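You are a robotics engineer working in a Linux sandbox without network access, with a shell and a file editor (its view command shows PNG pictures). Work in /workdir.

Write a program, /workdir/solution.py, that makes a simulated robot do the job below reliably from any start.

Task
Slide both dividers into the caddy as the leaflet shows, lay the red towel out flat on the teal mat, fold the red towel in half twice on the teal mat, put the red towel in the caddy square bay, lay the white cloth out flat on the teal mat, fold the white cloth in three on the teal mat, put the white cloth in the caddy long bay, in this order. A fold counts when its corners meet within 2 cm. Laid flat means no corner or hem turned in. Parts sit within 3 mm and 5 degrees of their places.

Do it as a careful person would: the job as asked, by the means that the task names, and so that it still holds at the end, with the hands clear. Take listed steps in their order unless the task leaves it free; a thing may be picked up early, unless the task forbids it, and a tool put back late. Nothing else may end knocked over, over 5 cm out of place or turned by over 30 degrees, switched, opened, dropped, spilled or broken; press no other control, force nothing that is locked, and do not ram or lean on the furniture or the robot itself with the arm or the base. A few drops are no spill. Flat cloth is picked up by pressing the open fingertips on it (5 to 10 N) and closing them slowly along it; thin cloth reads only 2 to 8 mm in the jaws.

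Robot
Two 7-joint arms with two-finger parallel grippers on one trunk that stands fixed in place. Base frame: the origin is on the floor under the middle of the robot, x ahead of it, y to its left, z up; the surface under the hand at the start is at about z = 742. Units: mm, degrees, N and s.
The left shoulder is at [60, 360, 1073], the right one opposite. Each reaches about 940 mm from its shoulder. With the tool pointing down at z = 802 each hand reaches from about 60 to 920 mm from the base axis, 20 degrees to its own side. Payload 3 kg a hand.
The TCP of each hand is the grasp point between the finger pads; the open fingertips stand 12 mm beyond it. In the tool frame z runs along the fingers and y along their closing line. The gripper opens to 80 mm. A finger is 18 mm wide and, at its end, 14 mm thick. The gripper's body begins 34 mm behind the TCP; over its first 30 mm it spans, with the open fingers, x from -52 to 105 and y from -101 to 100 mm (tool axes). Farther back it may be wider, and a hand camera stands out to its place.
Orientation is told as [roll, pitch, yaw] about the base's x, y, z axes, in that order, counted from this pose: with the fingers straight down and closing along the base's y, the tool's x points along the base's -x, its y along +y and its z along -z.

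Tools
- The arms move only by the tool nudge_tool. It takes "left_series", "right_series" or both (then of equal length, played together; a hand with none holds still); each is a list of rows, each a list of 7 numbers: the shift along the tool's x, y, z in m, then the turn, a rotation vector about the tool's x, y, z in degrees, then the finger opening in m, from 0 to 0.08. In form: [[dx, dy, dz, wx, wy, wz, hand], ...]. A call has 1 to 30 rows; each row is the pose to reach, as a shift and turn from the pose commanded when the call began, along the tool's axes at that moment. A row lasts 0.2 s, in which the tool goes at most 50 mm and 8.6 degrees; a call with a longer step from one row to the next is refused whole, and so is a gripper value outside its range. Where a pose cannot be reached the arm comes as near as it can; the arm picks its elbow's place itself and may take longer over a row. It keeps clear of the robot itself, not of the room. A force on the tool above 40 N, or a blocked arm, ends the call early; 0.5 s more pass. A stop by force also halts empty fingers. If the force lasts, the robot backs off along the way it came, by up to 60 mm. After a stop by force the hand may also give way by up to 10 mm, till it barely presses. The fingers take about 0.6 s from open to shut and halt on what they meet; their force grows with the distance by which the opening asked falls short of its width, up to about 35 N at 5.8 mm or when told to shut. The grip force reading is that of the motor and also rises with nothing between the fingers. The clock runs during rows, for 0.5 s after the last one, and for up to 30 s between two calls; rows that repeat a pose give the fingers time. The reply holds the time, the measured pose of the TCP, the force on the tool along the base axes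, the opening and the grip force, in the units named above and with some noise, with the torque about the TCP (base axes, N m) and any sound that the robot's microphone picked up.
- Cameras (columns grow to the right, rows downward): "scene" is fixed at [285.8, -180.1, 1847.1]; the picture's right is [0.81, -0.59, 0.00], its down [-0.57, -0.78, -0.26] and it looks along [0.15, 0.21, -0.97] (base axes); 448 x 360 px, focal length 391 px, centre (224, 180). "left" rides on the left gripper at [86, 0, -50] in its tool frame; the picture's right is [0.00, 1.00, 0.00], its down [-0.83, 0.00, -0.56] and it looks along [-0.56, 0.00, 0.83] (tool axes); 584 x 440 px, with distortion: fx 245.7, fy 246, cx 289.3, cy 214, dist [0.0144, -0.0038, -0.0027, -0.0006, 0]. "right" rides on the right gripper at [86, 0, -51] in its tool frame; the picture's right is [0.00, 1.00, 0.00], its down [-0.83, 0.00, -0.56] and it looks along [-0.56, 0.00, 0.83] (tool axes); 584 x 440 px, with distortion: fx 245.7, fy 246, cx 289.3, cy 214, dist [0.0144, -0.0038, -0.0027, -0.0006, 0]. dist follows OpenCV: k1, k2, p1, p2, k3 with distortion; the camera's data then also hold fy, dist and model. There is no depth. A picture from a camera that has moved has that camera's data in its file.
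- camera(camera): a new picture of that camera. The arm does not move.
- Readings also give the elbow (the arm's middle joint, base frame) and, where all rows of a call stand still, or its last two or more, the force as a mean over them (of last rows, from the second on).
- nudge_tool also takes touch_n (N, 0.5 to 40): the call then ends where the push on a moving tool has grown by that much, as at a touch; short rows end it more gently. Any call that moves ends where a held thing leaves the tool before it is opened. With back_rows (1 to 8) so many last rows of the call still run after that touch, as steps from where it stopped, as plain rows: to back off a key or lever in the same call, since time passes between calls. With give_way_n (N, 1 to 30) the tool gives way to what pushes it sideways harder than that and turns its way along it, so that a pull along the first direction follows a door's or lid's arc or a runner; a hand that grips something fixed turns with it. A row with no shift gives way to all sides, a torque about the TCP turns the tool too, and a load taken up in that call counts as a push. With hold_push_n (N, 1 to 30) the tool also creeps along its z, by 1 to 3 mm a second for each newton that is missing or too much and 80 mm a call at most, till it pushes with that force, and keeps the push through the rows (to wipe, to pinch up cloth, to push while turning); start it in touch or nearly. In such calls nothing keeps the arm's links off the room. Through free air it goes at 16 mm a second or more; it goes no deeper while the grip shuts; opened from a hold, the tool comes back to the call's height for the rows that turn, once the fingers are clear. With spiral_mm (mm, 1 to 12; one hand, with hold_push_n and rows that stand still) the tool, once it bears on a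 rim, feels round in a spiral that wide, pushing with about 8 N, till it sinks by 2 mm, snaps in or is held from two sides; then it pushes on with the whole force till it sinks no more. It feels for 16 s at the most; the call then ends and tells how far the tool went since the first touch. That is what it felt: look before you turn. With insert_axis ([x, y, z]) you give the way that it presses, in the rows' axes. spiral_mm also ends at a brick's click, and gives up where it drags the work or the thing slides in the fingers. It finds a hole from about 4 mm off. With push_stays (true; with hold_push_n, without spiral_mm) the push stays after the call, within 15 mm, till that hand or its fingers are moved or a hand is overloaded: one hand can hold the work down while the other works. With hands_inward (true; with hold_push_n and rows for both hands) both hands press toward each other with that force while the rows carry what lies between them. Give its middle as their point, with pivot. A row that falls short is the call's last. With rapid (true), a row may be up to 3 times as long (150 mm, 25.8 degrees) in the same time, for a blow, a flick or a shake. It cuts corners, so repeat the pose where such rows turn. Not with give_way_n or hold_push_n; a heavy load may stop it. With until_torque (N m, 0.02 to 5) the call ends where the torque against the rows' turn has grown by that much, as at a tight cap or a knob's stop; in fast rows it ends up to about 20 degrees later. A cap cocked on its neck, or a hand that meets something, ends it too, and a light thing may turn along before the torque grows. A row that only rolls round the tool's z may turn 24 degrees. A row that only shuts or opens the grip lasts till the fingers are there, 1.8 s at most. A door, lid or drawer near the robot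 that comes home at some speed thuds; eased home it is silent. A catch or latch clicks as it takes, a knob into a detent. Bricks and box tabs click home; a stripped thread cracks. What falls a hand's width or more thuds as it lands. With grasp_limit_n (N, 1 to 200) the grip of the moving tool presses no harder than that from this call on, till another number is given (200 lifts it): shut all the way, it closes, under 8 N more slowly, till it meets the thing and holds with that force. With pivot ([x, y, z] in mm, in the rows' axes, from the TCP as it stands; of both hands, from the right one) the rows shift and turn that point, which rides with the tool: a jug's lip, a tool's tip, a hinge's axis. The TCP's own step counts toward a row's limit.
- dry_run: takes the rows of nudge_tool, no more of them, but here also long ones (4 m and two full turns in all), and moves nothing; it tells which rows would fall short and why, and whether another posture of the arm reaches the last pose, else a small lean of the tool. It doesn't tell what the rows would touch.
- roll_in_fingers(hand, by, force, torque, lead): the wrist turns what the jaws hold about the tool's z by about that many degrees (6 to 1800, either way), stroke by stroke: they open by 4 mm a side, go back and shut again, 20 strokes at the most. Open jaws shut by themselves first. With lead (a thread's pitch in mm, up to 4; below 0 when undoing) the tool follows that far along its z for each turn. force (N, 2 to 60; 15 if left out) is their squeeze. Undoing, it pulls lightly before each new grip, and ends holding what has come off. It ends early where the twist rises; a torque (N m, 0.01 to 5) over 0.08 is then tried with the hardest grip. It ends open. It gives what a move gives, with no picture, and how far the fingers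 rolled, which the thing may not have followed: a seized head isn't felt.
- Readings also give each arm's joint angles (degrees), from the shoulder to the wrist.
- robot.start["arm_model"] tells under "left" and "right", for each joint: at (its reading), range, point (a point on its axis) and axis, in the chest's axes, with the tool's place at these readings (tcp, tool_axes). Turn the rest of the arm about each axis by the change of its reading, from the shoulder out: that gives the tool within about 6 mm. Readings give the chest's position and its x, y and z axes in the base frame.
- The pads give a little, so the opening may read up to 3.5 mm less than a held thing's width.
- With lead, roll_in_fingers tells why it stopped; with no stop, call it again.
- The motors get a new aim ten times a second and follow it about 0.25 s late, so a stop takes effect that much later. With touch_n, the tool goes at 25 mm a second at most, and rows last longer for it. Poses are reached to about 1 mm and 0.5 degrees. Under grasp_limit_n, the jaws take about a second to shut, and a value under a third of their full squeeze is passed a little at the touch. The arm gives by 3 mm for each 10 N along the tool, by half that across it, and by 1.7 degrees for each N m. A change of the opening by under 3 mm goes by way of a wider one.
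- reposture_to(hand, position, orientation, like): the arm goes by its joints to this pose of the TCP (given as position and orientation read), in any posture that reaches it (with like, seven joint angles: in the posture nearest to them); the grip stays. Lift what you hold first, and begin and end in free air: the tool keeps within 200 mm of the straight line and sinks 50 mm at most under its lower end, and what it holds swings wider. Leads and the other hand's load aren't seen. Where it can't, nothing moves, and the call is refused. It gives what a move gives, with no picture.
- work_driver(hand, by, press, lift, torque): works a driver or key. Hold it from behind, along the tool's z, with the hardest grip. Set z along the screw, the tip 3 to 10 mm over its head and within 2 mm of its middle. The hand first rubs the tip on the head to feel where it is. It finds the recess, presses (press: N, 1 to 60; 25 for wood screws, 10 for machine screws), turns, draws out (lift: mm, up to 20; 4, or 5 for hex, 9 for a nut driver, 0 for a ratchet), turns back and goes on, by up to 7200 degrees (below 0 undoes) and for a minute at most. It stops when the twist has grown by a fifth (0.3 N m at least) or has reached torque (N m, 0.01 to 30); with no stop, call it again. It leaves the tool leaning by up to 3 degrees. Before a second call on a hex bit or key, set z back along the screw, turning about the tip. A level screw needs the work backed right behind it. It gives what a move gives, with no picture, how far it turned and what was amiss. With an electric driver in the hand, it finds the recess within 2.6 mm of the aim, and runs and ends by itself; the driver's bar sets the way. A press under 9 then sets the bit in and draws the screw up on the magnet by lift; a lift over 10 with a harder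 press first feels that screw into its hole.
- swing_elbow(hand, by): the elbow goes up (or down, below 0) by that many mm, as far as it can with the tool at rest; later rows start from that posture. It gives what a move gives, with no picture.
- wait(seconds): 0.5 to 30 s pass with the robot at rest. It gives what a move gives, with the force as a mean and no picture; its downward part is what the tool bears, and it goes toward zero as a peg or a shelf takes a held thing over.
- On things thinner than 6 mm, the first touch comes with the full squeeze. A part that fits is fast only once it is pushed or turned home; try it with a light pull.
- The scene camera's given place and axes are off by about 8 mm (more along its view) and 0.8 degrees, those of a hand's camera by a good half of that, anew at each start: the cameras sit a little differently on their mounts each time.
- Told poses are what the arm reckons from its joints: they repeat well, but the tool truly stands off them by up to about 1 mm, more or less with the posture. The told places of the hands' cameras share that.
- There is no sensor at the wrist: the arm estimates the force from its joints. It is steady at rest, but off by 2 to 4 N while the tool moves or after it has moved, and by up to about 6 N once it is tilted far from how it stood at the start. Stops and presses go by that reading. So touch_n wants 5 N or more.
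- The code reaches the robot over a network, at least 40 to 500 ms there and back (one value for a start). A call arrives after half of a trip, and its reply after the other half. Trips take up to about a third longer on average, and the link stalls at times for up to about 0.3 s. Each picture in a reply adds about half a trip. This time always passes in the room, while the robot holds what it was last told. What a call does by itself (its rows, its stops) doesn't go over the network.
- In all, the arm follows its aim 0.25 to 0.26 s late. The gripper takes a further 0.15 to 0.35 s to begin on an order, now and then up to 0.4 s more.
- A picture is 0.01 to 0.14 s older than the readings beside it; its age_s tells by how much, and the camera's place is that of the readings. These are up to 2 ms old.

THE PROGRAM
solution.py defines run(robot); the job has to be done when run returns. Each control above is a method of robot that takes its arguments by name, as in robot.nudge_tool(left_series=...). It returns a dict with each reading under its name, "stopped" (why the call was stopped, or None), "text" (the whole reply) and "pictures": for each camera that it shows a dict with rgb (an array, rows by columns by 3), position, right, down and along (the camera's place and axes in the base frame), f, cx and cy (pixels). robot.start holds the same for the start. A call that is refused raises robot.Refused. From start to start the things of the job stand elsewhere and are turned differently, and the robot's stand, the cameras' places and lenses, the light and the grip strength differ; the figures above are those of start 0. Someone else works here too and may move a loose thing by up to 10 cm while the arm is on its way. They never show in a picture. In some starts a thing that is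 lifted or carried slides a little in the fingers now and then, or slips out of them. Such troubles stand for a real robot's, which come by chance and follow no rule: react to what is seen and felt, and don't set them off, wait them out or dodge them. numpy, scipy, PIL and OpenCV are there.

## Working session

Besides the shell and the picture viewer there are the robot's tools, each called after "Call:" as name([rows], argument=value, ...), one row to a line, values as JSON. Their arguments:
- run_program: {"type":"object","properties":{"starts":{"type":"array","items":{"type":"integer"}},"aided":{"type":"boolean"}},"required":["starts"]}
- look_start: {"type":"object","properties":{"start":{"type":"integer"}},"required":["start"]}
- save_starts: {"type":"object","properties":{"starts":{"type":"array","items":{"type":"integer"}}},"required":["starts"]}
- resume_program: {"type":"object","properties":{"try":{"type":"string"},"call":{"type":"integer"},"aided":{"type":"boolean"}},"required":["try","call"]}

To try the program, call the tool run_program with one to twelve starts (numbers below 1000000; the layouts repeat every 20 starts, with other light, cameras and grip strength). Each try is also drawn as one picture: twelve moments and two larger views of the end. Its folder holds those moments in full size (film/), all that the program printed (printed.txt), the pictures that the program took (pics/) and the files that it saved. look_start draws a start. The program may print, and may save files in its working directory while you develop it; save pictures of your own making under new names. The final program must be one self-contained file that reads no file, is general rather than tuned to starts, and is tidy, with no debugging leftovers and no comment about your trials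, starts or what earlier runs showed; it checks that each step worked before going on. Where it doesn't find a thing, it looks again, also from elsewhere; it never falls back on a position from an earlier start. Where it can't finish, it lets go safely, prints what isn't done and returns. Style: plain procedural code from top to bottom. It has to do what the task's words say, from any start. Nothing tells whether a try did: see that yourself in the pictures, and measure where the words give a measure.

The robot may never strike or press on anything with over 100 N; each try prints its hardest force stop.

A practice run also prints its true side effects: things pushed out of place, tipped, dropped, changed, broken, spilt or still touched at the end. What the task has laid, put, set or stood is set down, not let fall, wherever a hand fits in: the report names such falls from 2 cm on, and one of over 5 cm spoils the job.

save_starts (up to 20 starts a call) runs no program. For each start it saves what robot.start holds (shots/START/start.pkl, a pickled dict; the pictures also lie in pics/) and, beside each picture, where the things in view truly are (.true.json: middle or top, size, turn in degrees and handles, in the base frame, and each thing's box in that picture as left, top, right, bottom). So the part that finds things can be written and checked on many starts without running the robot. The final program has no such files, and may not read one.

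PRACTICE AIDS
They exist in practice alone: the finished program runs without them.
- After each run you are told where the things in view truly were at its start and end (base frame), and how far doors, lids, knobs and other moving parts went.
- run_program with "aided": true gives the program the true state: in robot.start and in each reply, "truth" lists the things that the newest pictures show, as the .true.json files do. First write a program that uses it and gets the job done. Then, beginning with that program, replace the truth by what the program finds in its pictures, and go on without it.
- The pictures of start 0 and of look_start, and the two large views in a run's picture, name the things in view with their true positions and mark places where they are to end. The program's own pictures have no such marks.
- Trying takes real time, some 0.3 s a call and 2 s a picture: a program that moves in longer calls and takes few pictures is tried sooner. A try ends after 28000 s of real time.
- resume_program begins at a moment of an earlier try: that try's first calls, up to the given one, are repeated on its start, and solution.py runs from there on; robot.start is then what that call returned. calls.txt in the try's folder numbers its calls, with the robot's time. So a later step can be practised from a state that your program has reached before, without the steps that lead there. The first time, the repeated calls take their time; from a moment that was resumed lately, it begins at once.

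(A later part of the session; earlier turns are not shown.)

```bash
cd /workdir/dev; cat p60_cloth.py
```

```text
# ---------------------------------------------------------------- handling cloth
# A grip is a dict of the tool's axes and of where the TCP stands with the fingers open (start) and shut (end).
TUNE = dict(push=9, rounds=7, bite=(34, 28, 46, 32), hover=(2, 3.0, 4.0, 6.0), extra=0, most=7.0, roll=(2.4, 2.9, 2.0, 3.0), prefer=0, drop=40,
            hshare=0.45, hturn=-4, zover=-8, stowh=24, zshare=0.345, shots=0, good=0.92, wide=56.0, wide2=52.0, leans=(-8, -14), rims=(4.0, 13.0), wides=(36.0, 72.0), fall=1,
            again=30.0, low=10, high=26, fore=0, slide=20, lap=13, lowlean=4, inset=3.0, send=4)
SLANT = -30.0                      # the doubled towel lies at this angle, so that the hands can stand side by side for both folds


def over_mat(xy, height):
    """The place for the TCP that has the fingertips this high over the mat's level."""
    return at(xy, STATE["mat"]["z"] + TIP + height)


def from_mat(xy):
    """How far ahead of the mat's middle and how far left of it a point is."""
    return (xy - on_mat(0, 0)) @ np.column_stack([towards(mat_heading()), across(towards(mat_heading()))])


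def work_place():
    """The middle of a cloth that is laid out: a little to the left, which keeps the right hand off the caddy."""
    return on_mat(-18, 16)


def easy_yaw(hand, closing):
    """The yaw, easiest on the wrist, that has the fingers close along this direction."""
    return wrapped(heading(closing) + 90, -45 * SIDE[hand], 180)


def upright(hand, yaw, gap=CLOTH_SIDE):
    """Tool axes for work on the mat: the camera lifted a little, or the right hand leaning away where the left one is close."""
    leans = (-5, 0, 0, 8) if hand == "left" else (-16, -13, -13, 7)
    return turned(yaw, np.interp(gap, (96, 106, 135, 200), leans))


def leaning(pose, way, angle):
    """The tool axes with the hand leant over towards this direction."""
    return Rotation.from_rotvec(angle * at(across(way), 0), degrees=True).as_matrix() @ pose


def on_cloth(border, points):
    return all(cv2.pointPolygonTest(border.astype(np.float32), tuple(point), False) > 0 for point in points)


def surface_grip(border, tip, closing, wide=44.0):
    """A pinch of the top layer, as near to a tip of the outline as both open fingertips stand on the cloth; or None."""
    feet = np.array([a * (wide / 2 + 13) * closing + b * 10 * across(closing) for a in (-1, 1) for b in (-1, 1)])
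    shifts = np.array(list(itertools.product(np.arange(-66, 67, 3.0), repeat=2)))
    for shift in shifts[np.argsort(np.linalg.norm(shifts, axis=1))]:
        if on_cloth(border, tip + shift + feet):
            return {"start": tip + shift, "end": tip + shift, "wide": wide, "bite": 32.0}
    return None


def edge_grip(border, point, inward, yaw, layers=1, breadth=8.0):
    """A pinch of all layers at the edge near a point: one fingertip holds the cloth down, the other sweeps the edge up to it."""
    bite, lead = TUNE["bite"][layers - 1], 13.0
    offsets = (border - point) @ np.column_stack([inward, across(inward)])
    lanes = [offsets[(np.abs(offsets[:, 1] - lane) < 1.5) & (np.abs(offsets[:, 0]) < 40), 0] for lane in (-breadth, 0, breadth)]
    if not all(len(lane) for lane in lanes):
        return None
    edge = [lane.min() for lane in lanes]
    pad = point + (np.median(edge) + bite) * inward
    wide = min(bite + lead + np.median(edge) - min(edge), 78.0)
    if not on_cloth(border, [pad + a * inward + b * across(inward) for a in (0, 12) for b in (-breadth, breadth)]):
        return None
    start = pad - wide / 2 * inward
    return {"start": start, "end": pad + 2 * inward, "wide": wide, "bite": bite, "pad": pad,
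            "pose": leaning(turned(yaw), inward, -TUNE["roll"][layers - 1])}


def scoop_grip(edge, inward, pose, bite, hover, lead=12.0):
    """A pinch of all layers: one fingertip hovers just over the cloth while the other scrapes along the mat and sweeps the edge up to it."""
    rows = []
    for share in np.linspace(0, 1, int((lead + bite + TUNE["extra"]) / 3.5) + 1):
        outer, inner = share * (lead + bite) - lead, bite + TUNE["extra"] * (1 - share)
        lean = min(math.degrees(math.asin(hover / (inner - outer + 14))), TUNE["most"])
        rows.append((edge + (inner + outer) / 2 * inward, leaning(pose, inward, -lean), inner - outer))
    return {"start": rows[0][0], "end": rows[-1][0], "wide": rows[0][2], "bite": bite, "pose": rows[0][1], "rows": rows, "pad": 0}


def corner_grip(hand, border, tip, inward, turn, layers=1):
    """An edge pinch as near to a corner as there is room for the fingertips and, if it can be, for the hand; or None."""
    sideways = -SIDE[hand] * across(towards(turn))
    grips = [grip for inset in range(16, 40, 2)
             if (grip := edge_grip(border, tip + inset * sideways, inward, turn - 90 * SIDE[hand], layers))]
    return max(grips, key=lambda grip: in_reach(hand, grip), default=None)


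def edge_point(border, through, outward, breadth=4.0):
    """Where a line through a point leaves the outline, in this direction."""
    offsets = (border - through) @ np.column_stack([outward, across(outward)])
    lane = offsets[np.abs(offsets[:, 1]) < breadth, 0]
    if not len(lane):
        raise Trouble("the cloth has an odd shape")
    return through + lane.max() * outward


def hover_over(grips):
    """Bring the open hands over their grips from outside, leant away from a near shoulder so that no elbow swings aside."""
    hovers = {}
    for hand, grip in grips.items():
        between = grip["start"] - (grips[other(hand)]["start"] if len(grips) == 2 else position(other(hand))[:2])
        spot = grip["start"] + unit(between) * max(210 - np.linalg.norm(between), 0) / 2
        lean = np.interp(stretch_to(hand, spot), (350, 450), (22, 0))
        hovers[hand] = [(over_mat(xy, height), leaning(grip["pose"], unit(spot - SHOULDER[hand]), share * lean), grip["wide"])
                        for xy, height, share in ((spot, 150, 1.0), (spot, 90, 0.9), (grip["start"], 36, 0.2))]
    lift_clear(grips)
    for hand, points in hovers.items():
        swing(hand, *points[0][:2])
    go({hand: points[:2] for hand, points in hovers.items()})
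    go({hand: points[2] for hand, points in hovers.items()}, step=25.0, rest=1)


def press_through(rows, push, **options):
    """Keep the fingertips pressed on the cloth through these rows of (point, axes, opening), going on after a stop."""
    for _ in range(5):
        why = play({hand: [(at(xy, position(hand)[2]), pose, grip) for xy, pose, grip in each[:1] * 5 + each]
                    for hand, each in rows.items()}, hold_push_n=push, **options)
        if not why:
            return
        show("JOLT", list(rows))  #D
        row = re.search(r"row (\d+)", why)
        done = max(int(row.group(1)) - 7, 0) if row else 0
        rows = {hand: each[min(done, len(each) - 1):] for hand, each in rows.items()}
        push = max(push - 1.0, 6.0)


def touch_down(grips):
    move({hand: (over_mat(grip["start"], 7), grip["pose"]) for hand, grip in grips.items()}, step=5.0, touch_n=12)


def squeeze(grips):
    """From just over the cloth, press the open fingertips on it, close them slowly along it, and raise it a little."""
    press_through({hand: grip["rows"] + grip["rows"][-1:] * 2 if "rows" in grip else closing_rows(grip) for hand, grip in grips.items()}, TUNE["push"])
    set_grip({hand: 0.0 for hand in grips})
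    show("pinched", list(grips))  #D
    if TUNE["shots"]: [shot(h, "t_%04d_%s0" % (STATE["reading"]["time"], h[0])) for h in grips]; tshow(STATE["cloth"], "hang")  #D
    move({hand: (position(hand) + 10 * UP, None, 0.0) for hand in grips}, step=4.0, rest=2)
    log("raised", *[opening(hand) for hand in grips], "edge" if all("pad" in g for g in grips.values()) else "face")  #D


def pinch(grips, tries=3):
    """Take hold of the cloth by these grips; an empty hand tries again."""
    hover_over(grips)
    empty = grips
    for _ in range(tries):
        touch_down(empty)
        squeeze(empty)
        empty = {hand: grip for hand, grip in empty.items() if not holding(hand)}
        if not empty:
            return
        move({hand: (over_mat(grip["start"], 24), None, grip["wide"]) for hand, grip in empty.items()}, step=10.0, rest=3)
    release(grips)
    raise Trouble("the fingers did not catch the cloth")


def carry(goals, step=24.0, rest=0):
    """Move with cloth in the fingers."""
    why = move(goals, step, rest)
    if not all(holding(hand) for hand in goals):
        raise Trouble("the cloth slipped out of the fingers")
    if why:
        raise Trouble(why)


def release(hands, wide=28.0):
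    """Open the fingers and draw them back out of the cloth."""
    set_grip({hand: wide for hand in hands})
    move({hand: (position(hand) - 75 * axes(hand)[:, 2],) for hand in hands}, step=16.0)


def drop_edge(hands, way, wide=56.0):
    """Let a trailed edge fall forward: the leading finger opens away from it while the other stays."""
    play({hand: [(position(hand) + at(share * wide / 2 * way, 0), axes(hand), wide) for share in (0, 0.1, 0.3, 0.55, 0.8, 0.95)]
          for hand in hands})


def side_by_side(middle, gap, height, turn):
    """Waypoints for both hands, this far apart about a point, with their cameras outward."""
    return {hand: (over_mat(middle + SIDE[hand] * gap / 2 * across(towards(turn)), height), upright(hand, turn - 90 * SIDE[hand], gap))
            for hand in HANDS}


def together(*steps):
    return {hand: [step[hand] for step in steps] for hand in HANDS}


def hands_gap():
    return np.linalg.norm(position("left") - position("right"))


def drag(hand, grip, end, height):
    """Pinch the cloth and trail it straight to a point."""
    park(other(hand))
    pinch({hand: grip})
    way = unit(end - grip["end"])
    carry({hand: [(over_mat(grip["end"] + 12 * way, height),), (over_mat(end - 12 * way, height),), (over_mat(end, 10),)]}, rest=1)
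    release([hand], 44.0)


def pinch_pair(grips):
    """Make two edge pinches side by side; where they lie close, the left hand goes first and leans away."""
    between = grips["left"]["end"] - grips["right"]["end"]
    if np.linalg.norm(between) > 165:
        pinch(grips)
        return
    first = "left"
    park(other(first))
    pinch({first: grips[first]})
    pose = turned(yaw_and_lean(first, grips[first]["pose"])[0], -18)
    carry({first: (at(grips[first]["end"] + 2 * SIDE[first] * unit(between), STATE["mat"]["z"] + 12) - TIP * pose[:, 2], pose)}, step=8.0)
    pinch({other(first): grips[other(first)]})


def shake():
    """Shake out the hanging cloth."""
    play({hand: [(position(hand) + rise * UP, axes(hand), 0.0) for rise in (60, -10, 90, -10, 90, -10, 0, 0)] for hand in HANDS}, rapid=True)


def lay_out(hem):
    """Lift the cloth by the two corners of a hem, draw the hem straight, and trail the cloth onto the mat."""
    turn, grips = hem["turn"], hem["grips"]
    (pinch_pair if hem["by edge"] else pinch)(grips)
    way = -towards(mat_heading()) * np.sign(hem["inward"] @ towards(turn))
    end = work_place() + (CLOTH_SIDE / 2 - grips["left"]["bite"] + 4) * way + 14 * towards(mat_heading())
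    if not hem["by edge"]:
        end = end + 35 * across(towards(mat_heading()))
    start, gap = end - 228 * way, hands_gap()
    held = (position("left") + position("right"))[:2] / 2
    lifted, wider = held + 55 * hem["inward"], max(gap, 150.0)
    centred = on_mat(from_mat(lifted)[0], from_mat(start)[1])
    carry(together(side_by_side(held + 35 * hem["inward"], gap, 55, turn), side_by_side(lifted, gap, 130, turn)), step=30.0)
    for middle, height, share in (((lifted + centred) / 2, 200, 0.4), (centred, 240, 0.8), ((centred + start) / 2, 260, 1.0), (start, 260, 1.0)):
        raise_elbow("left", 45)
        carry(side_by_side(middle, wider, height, turn + (mat_heading() - turn) * share), step=30.0)
    raise_elbow("left")
    move(side_by_side(start, CLOTH_SIDE - 18, 260, mat_heading()), step=4.0, touch_n=6)
    gap = hands_gap() - 7
    log("gap", gap)  #D
    carry(side_by_side(start, gap, 260, mat_heading()))
    shake()
    low = TUNE["drop"] if hem["by edge"] else 6
    steps = [(-226, 232), (-25, max(low, 44)), (6, max(low, 24)), (2, low)]
    carry(together(*[side_by_side(end + ahead * way, gap, height, mat_heading()) for ahead, height in steps]), step=22.0, rest=1)
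    if hem["by edge"]:
        drop_edge(HANDS, way)
    else:
        set_grip({hand: 10.0 for hand in HANDS}, 2)
        press_through({hand: [(position(hand)[:2] + 24 * share * way, axes(hand), 10 + 44 * share) for share in [*np.linspace(0, 1, 9), 1, 1]]
                       for hand in HANDS}, 5.0)
    release(HANDS, 56.0)
    return way


def draw_smooth(cloth, way):
    """Press on the two corners on this side and slide the cloth a little that way, which unrolls a hem tucked under at the other."""
    corners, (ahead, left) = square_corners(cloth), cloth_axes(cloth)
    grips = {hand: dict(face_grip(corners[np.sign(way @ ahead), SIDE[hand]] - 36 * way - 30 * SIDE[hand] * left,
                                  upright(hand, heading(ahead) - 90 * SIDE[hand])), wide=6.0) for hand in HANDS}
    hover_over(grips)
    touch_down(grips)
    press_through({hand: [(grip["start"] + share * (32 * way + 2 * SIDE[hand] * left), grip["pose"], 6.0) for share in np.linspace(0, 1, 9)]
                   for hand, grip in grips.items()}, 6.0)
    lift_clear(HANDS)
    return cloth["middle"] + 28 * way


def in_reach(hand, grip):
    """Whether the hand can make this grip, with its body clear of the dividers and of what stands behind the mat."""
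    dividers = [plate_point(plate, along, 0, DIVIDER_HEIGHT / 2) for plate in map(seated_plate, DIVIDER_LENGTH)
                for along in np.linspace(-plate["length"] / 2, plate["length"] / 2, 25)]
    x, y, z = ((dividers - over_mat(grip["start"], 0)) @ grip["pose"]).T
    touching = (z < -31) & (x > -54) & (x < 108) & (np.abs(y) < np.where(x < 36, 104, 45))
    ahead, left = from_mat(grip["start"])
    behind = max(from_mat((over_mat(grip["start"], 0) + grip["pose"] @ [x, y, 0])[:2])[0] for x in (-40, 40) for y in (-100, 100))
    return (stretch_to(hand, grip["start"]) < REACH - 10 and not touching.any() and ahead > -175
            and behind < (236 if left < 290 else 280))


def grips_for(border, ends, inward, turn):
    """Grips for the two corners of a hem: at the edge where both hands have room to stand upright, else on the cloth's face."""
    yaws = {hand: turn - 90 * SIDE[hand] for hand in HANDS}
    grips = {hand: corner_grip(hand, border, ends[hand]["tip"], inward, turn) for hand in HANDS}
    if all(grips.values()) and np.linalg.norm(grips["left"]["end"] - grips["right"]["end"]) > 118:
        return grips, True
    grips = {hand: surface_grip(border, ends[hand]["tip"], inward) for hand in HANDS}
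    gap = np.linalg.norm(grips["left"]["end"] - grips["right"]["end"]) if all(grips.values()) else 0.0
    if gap < 100:
        return None, False
    return {hand: dict(grips[hand], pose=upright(hand, yaws[hand], gap)) for hand in HANDS}, False
< truncated lines 293-337 >
...            return cloth["middle"] + shift
    return trail_corner(cloth)


def trail_corner(cloth):
    """Trail the cloth across the mat by its best corner on the far right."""
    corner = max(corners_of(cloth), key=lambda corner: corner["tip"] @ towards(mat_heading() - 50) - 15 * corner["flaw"])
    log("DRAW", corner["tip"], corner["flaw"])  #D
    closing = across(corner["inward"])
    grip = surface_grip(cloth["border"], corner["tip"], closing)
    hand = "left" if grip["end"][1] > 60 else "right"
    drag(hand, dict(grip, pose=upright(hand, easy_yaw(hand, closing))), on_mat(55, -115), 25)
    return on_mat(0, 0)


def cloth_axes(cloth, slant=0.0):
    """The directions of a squarely laid cloth's edges that point away from the robot and to its left."""
    ahead = towards(wrapped(cloth["angle"], mat_heading() + slant, 90))
    return ahead, across(ahead)


def square_corners(cloth, slant=0.0):
    """The corners of a squarely laid cloth, by (far or near, left or right) as 1 or -1."""
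    ahead, left = cloth_axes(cloth, slant)
    return {(a, b): cloth["border"][np.argmax(cloth["border"] @ (a * ahead + b * left))] for a in (1, -1) for b in (1, -1)}


def lies_flat(cloth, slack):
    corners = square_corners(cloth)
    sides = [np.linalg.norm(corners[a, b] - corners[b, -a]) for a, b in corners]
    log("sides", np.array(sides), cloth["area"])  #D
    return min(sides) > CLOTH_SIDE - 30 and cloth["gap"] < 23 and cloth["area"] > (TUNE["good"] - 0.02 * slack) * CLOTH_SIDE ** 2


def flatten(colour, near):
    trailed, laid, slack = np.array([TUNE["prefer"], 0.0]), False, 0
    for done in range(TUNE["rounds"]):
        cloth = see_cloth(colour, near)
        near = cloth["middle"]
        dcloth(colour, cloth)  #D
        if lies_flat(cloth, slack) and np.linalg.norm(near - work_place()) < 35:
            return cloth
        hem = best_hem(cloth, trailed)
        beyond = [hand for hand in HANDS if hem and not in_reach(hand, hem["grips"][hand])]
        try:
            if laid and cloth["area"] > 0.8 * CLOTH_SIDE ** 2 and cloth["gap"] < 35:
                log("SMOOTH")  #D
                laid, slack = False, slack + 1
                near = draw_smooth(cloth, -unit(trailed))
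            elif not hem:
                near = trail_corner(cloth)
            elif beyond:
                trailed = 2 * hem["inward"]
                near = haul(cloth, hem)
            else:
                log("LAY", hem["grips"]["left"]["end"], hem["grips"]["right"]["end"], hem["turn"], hem["doubt"], hem["by edge"])  #D
                trailed, laid = 1.5 * lay_out(hem), hem["by edge"]
                near = work_place()
        except Trouble as trouble:
            print(f"{CLOTH_NAME[colour]}: {trouble}")
            log("TROUBLE", trouble); show()  #D
            let_go()
    cloth = see_cloth(colour, near); dcloth(colour, cloth)  #D
    if cloth["area"] > 0.84 * CLOTH_SIDE ** 2: return cloth  #D
    raise Trouble(f"the {CLOTH_NAME[colour]} does not lie flat")


def crease_spot(cloth, side, way, share):
    """A point just inside the edge on this side, so far along it in this direction, and the end of that edge."""
    through = cloth["middle"] + (CLOTH_SIDE / 2 - 35) * side
    first, last = (edge_point(cloth["border"], through, each) for each in (-way, way))
    spot = edge_point(cloth["border"], first + share * (last - first), side) - 17 * side
    return spot, spot + (1 - share) * (last - first)


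def face_grip(spot, pose, wide=44.0):
    return {"start": spot, "end": spot, "wide": wide, "pose": pose}


def as_held(middle, height, turn, stance):
    """Waypoints that keep the hands as they stood to each other, about a new middle and turned to a new heading."""
    spin = Rotation.from_euler("z", turn, degrees=True).as_matrix()
    return {hand: (over_mat(middle, height) + spin @ offset, spin @ pose) for hand, (offset, pose) in stance.items()}


def hang_and_trail(turn, new_turn, way, place):
    """Lift a pinched crease until the halves hang from it, and trail them this way onto a place on the mat."""
    middle, spin = (position("left") + position("right")) / 2, Rotation.from_euler("z", -turn, degrees=True).as_matrix()
    stance = {hand: (spin @ at(position(hand) - middle, 0) + [0, SIDE[hand], 0], spin @ axes(hand)) for hand in HANDS}
    middle, end = middle[:2], place + (CLOTH_SIDE / 4 - 6) * way
    carry(together(as_held(middle, 80, turn, stance), as_held(middle - 30 * way, 140, turn, stance),
                   as_held(end - 150 * way, 140, new_turn, stance)), step=18.0, rest=1)
    if TUNE["shots"]: [shot(h, "t_%04d_%s2" % (STATE["reading"]["time"], h[0])) for h in HANDS]; tshow(STATE["cloth"], "hang")  #D
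    carry(together(*[as_held(end - back * way, height, new_turn, stance) for back, height in ((145, 130), (20, 16), (0, 7))]), step=18.0, rest=1)
    release(HANDS)
    return place


def fold_in_half(cloth):
    """Double the cloth along its middle and lay it slantwise, with its hems on the far left."""
    ahead, left = cloth_axes(cloth)
    pinch({hand: face_grip(crease_spot(cloth, SIDE[hand] * left, ahead, 0.5)[0], upright(hand, heading(ahead) - 90 * SIDE[hand]), TUNE["wide"])
           for hand in HANDS}, 1)
    turn = mat_heading() + SLANT + 90
    return hang_and_trail(heading(ahead), turn, -towards(turn), on_mat(22, 20))


def crease_middle(cloth, side, ahead, wide):
    """Where two open fingertips come on the long edge on this side, halfway along the doubled cloth."""
    ends = [edge_point(cloth["border"], cloth["middle"] + (cloth["width"] / 2 - 30) * side, way) for way in (-ahead, ahead)]
    return [edge_point(cloth["border"], np.mean(ends, axis=0) + (wide / 2 + 5) * way, side, 2.0) for way in (-ahead, ahead)]


def edge_face_grip(hand, cloth, lean, rim):
    ahead, left = cloth_axes(cloth, SLANT)
    side, wide = SIDE[hand] * left, TUNE["wide2"]
    feet = crease_middle(cloth, side, ahead, wide)
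    pose = turned(heading(ahead) - 90 * SIDE[hand], lean)
    return face_grip(np.mean(feet, axis=0) - rim * side - (TIP * pose[:, 2] + 9 * pose[:, 0])[:2], pose, wide)


def peek(tag, hands=("left",)):  #D
    [shot(h, "t_%04d_%s%s" % (STATE["reading"]["time"], h[0], tag)) for h in hands]; tshow(STATE["cloth"], "hang")  #D


def closing_rows(grip):
    shares = [*np.linspace(0, 1, int(grip["wide"] / 4) + 1), 1, 1]
    return [(grip["start"] + share * (grip["end"] - grip["start"]), grip["pose"], (1 - share) * grip["wide"]) for share in shares]


def fold_again(cloth):
    """Double the cloth again, by a ridge across its middle.

    A pinch takes only the upper layer. So its ridge is first drawn back off the lower hem; then the left hand pinches
    that hem up into it, and closes on both once the upper ridge has come forward again.
    """
    ahead, left = cloth_axes(cloth, SLANT)
    slide = -TUNE["slide"] * left
    upper = {hand: edge_face_grip(hand, cloth, lean, rim) for hand, lean, rim in zip(HANDS, TUNE["leans"], TUNE["rims"])}
    lower, both = edge_face_grip("left", cloth, TUNE["lowlean"], TUNE["lap"] - 18), edge_face_grip("left", cloth, -6, TUNE["inset"])
    upper["left"]["wide"], lower["wide"] = TUNE["wides"]
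    log("GRIPS", upper["left"]["end"], upper["right"]["end"], np.linalg.norm(upper["left"]["end"] - upper["right"]["end"]))  #D
    hover_over(upper)
    touch_down(upper)
    press_through({hand: closing_rows(dict(grip, end=grip["end"] + slide)) for hand, grip in upper.items()}, TUNE["push"], push_stays=True)
    show("pinched")  #D
    move({"left": [(position("left") + 7 * UP,), (position("left") + 9 * UP, None, lower["wide"])]}, step=4.0, rest=3)
    move({"left": (over_mat(lower["start"], 12), lower["pose"])}, step=8.0)
    touch_down({"left": lower})
    peek("b")  #D
    press_through({"left": closing_rows(lower)}, TUNE["push"])
    show("pinched")  #D
    peek("c")  #D
    if TUNE["again"]:
        move({"left": [(position("left") + 5 * UP,), (position("left") + 7 * UP, None, TUNE["again"])]}, step=4.0, rest=2)
        move({"left": (over_mat(lower["start"], TUNE["high"]), both["pose"])}, step=8.0)
        carry({"right": [(position("right") + 4 * UP,), (over_mat(upper["right"]["start"] + TUNE["fore"] * left, 7),)]}, step=6.0)
        move({"left": (over_mat(both["start"], TUNE["low"]),)}, step=6.0)
        peek("d")  #D
        play({"left": [(position("left"), axes("left"), share * TUNE["again"]) for share in (0.8, 0.6, 0.4, 0.2, 0, 0)]})
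        set_grip({"left": 0.0})
    else:
        carry({"left": (over_mat(lower["start"], 8),), "right": (over_mat(upper["right"]["start"] + 0.6 * slide, 8),)}, step=6.0)
    log("raised", opening("left"), opening("right"), "regrip")  #D
    carry({hand: (at(position(hand), STATE["mat"]["z"] + TIP + 30),) for hand in HANDS}, step=6.0)
    peek("e")  #D
    TUNE["shots"] = 1  #D
    return hang_and_trail(heading(ahead), mat_heading(), towards(mat_heading()), on_mat(10, 16))


def far_edge_grips(cloth, layers):
    """Edge pinches for both far corners of a folded cloth."""
    corners, (ahead, _) = square_corners(cloth), cloth_axes(cloth)
    grips = {hand: corner_grip(hand, cloth["border"], corners[1, SIDE[hand]], -ahead, heading(ahead), layers) for hand in HANDS}
    if not all(grips.values()) or np.linalg.norm(grips["left"]["end"] - grips["right"]["end"]) < 170:
        raise Trouble("the folded cloth has an odd shape")
    return grips


def fold_in_three(cloth):
    """Pinch a crease a third of the way in from the far hem and draw it over to the near hem."""
    ahead, left = cloth_axes(cloth)
    spots = {hand: crease_spot(cloth, SIDE[hand] * left, -ahead, TUNE["zshare"]) for hand in HANDS}
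    pinch({hand: face_grip(spots[hand][0], upright(hand, heading(ahead) - 90 * SIDE[hand]), TUNE["wide"]) for hand in HANDS}, 1)
    carry({hand: [(over_mat(spots[hand][1] + (TUNE["wide"] / 2 - 2 - TUNE["zover"] + back) * ahead, height),)
                  for back, height in ((130, 30), (75, 42), (25, 24), (0, 8))] for hand in HANDS}, step=16.0, rest=1)
    release(HANDS)
    return cloth["middle"] - CLOTH_SIDE / 3 * ahead


def lift_folded(cloth, layers):
    """Take the folded cloth by both ends of its far crease and lift it clear; returns the hands' gap and how long it hangs."""
    ahead, _ = cloth_axes(cloth)
    grips = far_edge_grips(cloth, layers)
    pinch_pair(grips)
    held, gap = (grips["left"]["end"] + grips["right"]["end"]) / 2, hands_gap()
    hanging = np.linalg.norm(edge_point(cloth["border"], held, -ahead) - held)
    carry(together(side_by_side(held - 0.25 * hanging * ahead, gap, 0.6 * hanging, heading(ahead)),
                   side_by_side(held - 0.6 * hanging * ahead, gap, hanging + CADDY_HEIGHT + 35, heading(ahead))), step=16.0)
    [shot(h, "t_%04d_%s1" % (STATE["reading"]["time"], h[0])) for h in HANDS]; tshow("red towel" if layers == 4 else "white cloth", "hang")  #D
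    return gap, hanging


def stow_square(cloth):
    """Take the folded towel by the middle of its last crease and trail it over the rim into the square bay."""
    ahead, _ = cloth_axes(cloth)
    turn = wrapped(STATE["caddy"]["angle"], 0, 90)
    way, bay, low = towards(turn), bay_middle("red"), TUNE["stowh"]
    grip = scoop_grip(edge_point(cloth["border"], cloth["middle"], ahead), -ahead, turned(heading(ahead) - 90), TUNE["bite"][3], TUNE["hover"][3])
    park("right")
    pinch({"left": grip})
    hanging = np.linalg.norm(edge_point(cloth["border"], grip["end"], -ahead) - grip["end"])
    end = (hanging - grip["bite"]) / 2 - 2
    carry({"left": [(over_mat(grip["end"] - 0.25 * hanging * ahead, 0.6 * hanging), turned(heading(ahead) - 90)),
                    (over_mat(grip["end"] - 0.6 * hanging * ahead, hanging + 75),),
                    (over_mat(bay - 112 * way, hanging + 75), turned(turn - 90))]}, step=16.0, rest=2)
    shot("left", "t_%04d_l1" % STATE["reading"]["time"]); tshow("red towel", "hang")  #D
    steps = [(-112, hanging + 30), (-72, hanging + 14), (-50, hanging - 8), (end - 8, low + 10), (end, low)]
    carry({"left": [(over_mat(bay + along * way, height),) for along, height in steps]}, step=12.0, rest=1)
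    if TUNE["fall"]:
        drop_edge(["left"], way, 36.0)
    else:
        set_grip({"left": 30.0}, 2)
    move({"left": (position("left") + 90 * UP,)}, step=16.0)


def leant_apart(middle, gap, height, turn, share):
    """Waypoints for the hands one behind the other, the left wrist leaning to the left and the right one to the right."""
    poses = {hand: leaning(turned(turn - 90 * SIDE[hand]), towards(turn), share * lean) for hand, lean in (("left", 14), ("right", -12))}
    return {hand: (at(middle + SIDE[hand] * gap / 2 * across(towards(turn)), STATE["mat"]["z"] + height) - TIP * pose[:, 2], pose)
            for hand, pose in poses.items()}


def stow_strip(cloth):
    """Take the folded cloth by both ends and set it into the long bay, with the right elbow out of the left arm's way."""
    gap, hanging = lift_folded(cloth, 3)
    turn = wrapped(STATE["caddy"]["angle"], 0, 180) + 90
    left, bay, high, low = towards(turn), bay_middle("white"), hanging + CADDY_HEIGHT + 40, TUNE["stowh"]
    halfway = leant_apart(STATE["caddy"]["middle"] + 65 * left - 20 * towards(turn - 90), gap, high, turn - 55, 0.4)
    carry(halfway, step=18.0)
    STATE["reading"] = STATE["robot"].swing_elbow(hand="right", by=-60)
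    nearly = leant_apart(bay + 50 * left, gap, high, turn - 30, 0.6)
    carry(together(nearly, leant_apart(bay, gap, high, turn - 10, 0.8), leant_apart(bay - 28 * left, gap, high, turn, 1.0)), step=18.0, rest=2)
    end = bay + ((hanging - TUNE["bite"][2]) / 2 + TUNE["send"]) * left
    carry(together(leant_apart(bay - 28 * left, gap, hanging + 12, turn, 1.0), leant_apart(end + 6 * left, gap, low + 8, turn, 0.8),
                   leant_apart(end, gap, low + 2, turn, 0.8)), step=10.0, rest=1)
    show("stow"); log("hanging", hanging); [shot(h, "t_%04d_%s2" % (STATE["reading"]["time"], h[0])) for h in HANDS]  #D
    drop_edge(HANDS, left, 44.0)
    move({hand: (position(hand) + 80 * UP,) for hand in HANDS}, step=16.0)
    move({"left": [nearly["left"], halfway["left"]]})


def bay_middle(colour):
    inner = CADDY_SIZE / 2 - CADDY_WALL
    if colour == "red":
        return in_caddy(STATE["caddy"], (SHORT_SLOT - 2 - inner) / 2, (LONG_SLOT + 2 + inner) / 2)
    return in_caddy(STATE["caddy"], 0, (LONG_SLOT - 2 - inner) / 2)


def do_red():
    STATE["cloth"] = "red towel"  #D
    cloth = flatten("red", np.array([450.0, 310.0]))
    cloth = see_cloth("red", fold_in_half(cloth))
    dcloth("red", cloth, "F1")  #D
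    cloth = see_cloth("red", fold_again(cloth))
    dcloth("red", cloth, "F2")  #D
    stow_square(cloth)


def do_white():
    STATE["cloth"] = "white cloth"  #D
    cloth = flatten("white", np.array([620.0, 300.0]))
    cloth = see_cloth("white", fold_in_three(cloth))
    dcloth("white", cloth, "F1")  #D
    TUNE["shots"] = 1  #D
    stow_strip(cloth)
```

```bash
cd /workdir/dev; sed -n 288,342p p60_cloth.py; cat p50_cloth_seeing.py
```

```text
    grips = {hand: surface_grip(border, ends[hand]["tip"], inward) for hand in HANDS}
    gap = np.linalg.norm(grips["left"]["end"] - grips["right"]["end"]) if all(grips.values()) else 0.0
    if gap < 100:
        return None, False
    return {hand: dict(grips[hand], pose=upright(hand, yaws[hand], gap)) for hand in HANDS}, False


def best_hem(cloth, trailed):
    """The two corners most likely to be the ends of one hem that both hands can take, with a mark for how doubtful that is.

    trailed is the direction in which the cloth was last drawn; the hem that came last then is the likeliest to be clean.
    """
    border, hems = cloth["border"], []
    for first, second in itertools.permutations(corners_of(cloth), 2):
        chord = second["tip"] - first["tip"]
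        length, inward = np.linalg.norm(chord), across(unit(chord))
        turn = wrapped(heading(chord) - 90, 10, 180)
        if not 0.48 * CLOTH_SIDE < length < 1.06 * CLOTH_SIDE or not -48 < turn < 68:
            continue
        between = np.roll(border, -first["index"], axis=0)[:(second["index"] - first["index"]) % len(border)]
        bulge = (between - first["tip"]) @ inward
        doubt = (first["flaw"] + second["flaw"] + abs(length - CLOTH_SIDE + 10) / 30 + max(-bulge.min() - 4, 0) / 10
                 + max(bulge.max() - 12, 0) / 20 + abs(turn) / 60 - inward @ trailed)
        if doubt > 16:
            continue
        ends = dict(zip(HANDS, sorted((first, second), key=lambda corner: -corner["tip"] @ across(towards(turn)))))
        grips, by_edge = grips_for(border, ends, inward, turn)
        if grips:
            doubt += sum(max(np.linalg.norm(grips[hand]["end"] - ends[hand]["tip"]) - 42, 0) for hand in HANDS) / 15
            doubt += 2.5 * (cloth["area"] > 0.7 * CLOTH_SIDE ** 2 and inward @ towards(mat_heading()) > 0)
            hems.append({"grips": grips, "by edge": by_edge, "ends": ends, "turn": turn, "inward": inward, "doubt": doubt})
    return min(hems, key=lambda hem: hem["doubt"], default=None)


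def haul(cloth, hem):
    """Slide the whole cloth, with this hem trailing, to where both hands reach its corners; returns its new middle."""
    shifts = [(length + 2 * abs(angle), length, towards(heading(hem["inward"]) + angle + TUNE["hturn"]))
              for length in range(0, 260, 10) for angle in range(-180, 180, 10)]
    for _, length, way in sorted(shifts, key=lambda shift: shift[0]):
        shift = (length + 40) * way
        places = from_mat(cloth["border"] + shift)
        if (places[:, 0].min() > -165 and places[:, 1].min() > -150 and places[:, 1].max() < 358
                and all(in_reach(hand, dict(grip, start=grip["start"] + length * way)) for hand, grip in hem["grips"].items())):
            spot = TUNE["hshare"] * hem["ends"]["left"]["tip"] + (1 - TUNE["hshare"]) * hem["ends"]["right"]["tip"] + 60 * hem["inward"]
            grip = surface_grip(cloth["border"], spot, hem["inward"])
            for hand in sorted(HANDS, key=lambda each: stretch_to(each, spot)):
                if grip and in_reach(hand, dict(grip, pose=turned(easy_yaw(hand, hem["inward"])))):
                    log("FETCH", grip["end"], shift, hand)  #D
                    drag(hand, dict(grip, pose=turned(easy_yaw(hand, hem["inward"]))), grip["end"] + shift, 12)
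                    return cloth["middle"] + shift
    return trail_corner(cloth)


def trail_corner(cloth):
    """Trail the cloth across the mat by its best corner on the far right."""


# ---------------------------------------------------------------- seeing cloth

def white_mask(chart):
    """What is pale and colourless on the bench, leaving out the caddy and whatever stands behind the mat."""
    grey = colour_mask(chart["rgb"], "grey")
    parts = blobs(ndimage.binary_opening(~grey & chart["seen"] & (chart["rgb"].sum(axis=-1) > 90), iterations=3), 3000)
    if not parts:
        return np.zeros_like(grey)
    coloured, bench = np.any(parts, axis=0), np.zeros(grey.shape, np.uint8)
    cv2.fillConvexPoly(bench, cv2.convexHull(np.argwhere(coloured)[:, ::-1].astype(np.int32)), 1)
    size = CADDY_SIZE + 6
    for box in (box_corners(STATE["caddy"]["middle"], STATE["caddy"]["angle"], size, size, 0),
                box_corners(on_mat(MAT_SIZE[0] / 2 + 208, 0), mat_heading(), 400, MAT_SIZE[1], 0)):
        cv2.fillConvexPoly(bench, np.int32((box[:, :2] - chart["origin"]) / chart["grain"])[:, ::-1], 0)
    return grey & (bench > 0) & (chart["rgb"][..., 1] > 0.7 * np.median(chart["rgb"][coloured, 1]))


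def spot_cloth(views, colour):
    """The cloth's outline and shading, and whether all of it shows; glare, which moves from view to view, drops out."""
    middle = np.mean([view["place"] for view in views], axis=0)
    charts = [plan(view, STATE["mat"]["z"] + 2, middle, 380) for view in views]
    chart, seen = charts[0], np.all([chart["seen"] for chart in charts], axis=0)
    masks = [colour_mask(chart["rgb"], "red") if colour == "red" else white_mask(chart) for chart in charts]
    mask = ndimage.binary_opening(np.all(masks, axis=0) & seen, iterations=2)
    hidden = ~ndimage.binary_erosion(seen, iterations=3)
    shade = np.log(cv2.GaussianBlur(chart["rgb"].sum(axis=2), (0, 0), 1.0) + 20)
    found = []
    for part in blobs(mask, 6000)[:4]:
        part = cv2.morphologyEx(part.astype(np.uint8), cv2.MORPH_CLOSE, cv2.getStructuringElement(cv2.MORPH_ELLIPSE, (17, 17))) > 0
        border = resampled(outline(chart, part))
        inner = ndimage.binary_erosion(ndimage.binary_fill_holes(part), iterations=5)
        if box_round(border)[2] < 1.55 * CLOTH_SIDE and box_round(border)[3] > 45:
            found.append(dict(box_of(border), border=border, whole=not (part & hidden).any(),
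                              points=chart["origin"] + np.argwhere(inner), shades=shade[inner]))
    return max(found, key=lambda cloth: cloth["whole"], default=None)


def see_cloth(colour, near):
    """Look down on the cloth, which is thought to lie near this point."""
    for _ in range(4):
        hand = "left" if near[1] > -170 else "right"
        park(other(hand))
        asides = (80, -80) if colour == "white" and np.abs(from_mat(near)).max() > 70 else (0,)
        found = spot_cloth([look_down(hand, np.minimum(near + [0, aside], [620, 440]), 380) for aside in asides], colour)
        cloth = found or search(lambda view: spot_cloth([view], colour), CLOTH_NAME[colour])
        if found and cloth["whole"] and np.linalg.norm(cloth["middle"] - near) < 110:
            return cloth
        near = cloth["middle"]
    raise Trouble(f"the {CLOTH_NAME[colour]} is not seen whole")


def box_of(border):
    """The least rectangle round an outline, and how far its worst corner is from the outline."""
    middle, angle, length, width = box_round(border)
    gaps = [np.linalg.norm(border - corner[:2], axis=1).min() for corner in box_corners(middle, angle, length, width, 0)]
    return {"middle": middle, "angle": angle, "length": length, "width": width, "gap": max(gaps),
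            "area": cv2.contourArea(border.astype(np.float32))}


def unevenness(cloth, point, radius):
    """How much the cloth's shading varies round a point: about 0 where it lies smooth, 1 or more at a fold."""
    shades = cloth["shades"][np.linalg.norm(cloth["points"] - point, axis=1) < radius]
    return math.log((shades.std() + 0.004) / 0.016) if len(shades) > 20 else 2.0


def resampled(border, spacing=1.0):
    """A closed line, smoothed and with evenly spaced points."""
    border = ndimage.gaussian_filter1d(border.astype(float), 1.2, axis=0, mode="wrap")
    loop = np.vstack([border, border[:1]])
    run = np.concatenate([[0.0], np.cumsum(np.linalg.norm(np.diff(loop, axis=0), axis=1))])
    marks = np.arange(0, run[-1], spacing)
    return np.column_stack([np.interp(marks, run, loop[:, k]) for k in (0, 1)])


def corners_of(cloth):
    """The tips of an outline, in order round it, each with the two edges that leave it and a mark for how like a true corner it is."""
    border, count = cloth["border"], len(cloth["border"])
    ahead, behind = np.roll(border, -14, axis=0) - border, border - np.roll(border, 14, axis=0)
    bend = np.degrees(np.arctan2(behind[:, 0] * ahead[:, 1] - behind[:, 1] * ahead[:, 0], np.sum(ahead * behind, axis=1)))
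    corners = []
    for k in np.flatnonzero((bend > 42) & (bend == ndimage.maximum_filter1d(bend, 25, mode="wrap"))):
        edges, waviness = [], 0.0
        for way in (1, -1):
            points = border[(k + way * np.arange(4, 30)) % count]
            direction = np.linalg.svd(points - points.mean(axis=0), full_matrices=False)[2][0]
            direction *= np.sign(direction @ (points[-1] - points[0]))
            edges.append((points.mean(axis=0), direction))
            waviness += np.std((points - points.mean(axis=0)) @ across(direction))
        angle = (heading(edges[1][1]) - heading(edges[0][1])) % 360
        tip, bluntness = border[k], 10.0
        if 30 < angle < 140:
            meeting = edges[0][0] + edges[0][1] * np.linalg.solve(np.column_stack([edges[0][1], -edges[1][1]]), edges[1][0] - edges[0][0])[0]
            bluntness = np.linalg.norm(meeting - tip)
            tip = meeting if bluntness < 4 else tip
        flaw = abs(angle - 88) / 18 + waviness / 2 + max(bluntness - 2, 0) / 6 + 1.4 * unevenness(cloth, tip, 22)
        corners.append({"tip": tip, "index": k, "angle": angle, "inward": towards(heading(edges[0][1]) + angle / 2), "flaw": flaw})
    return corners
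```

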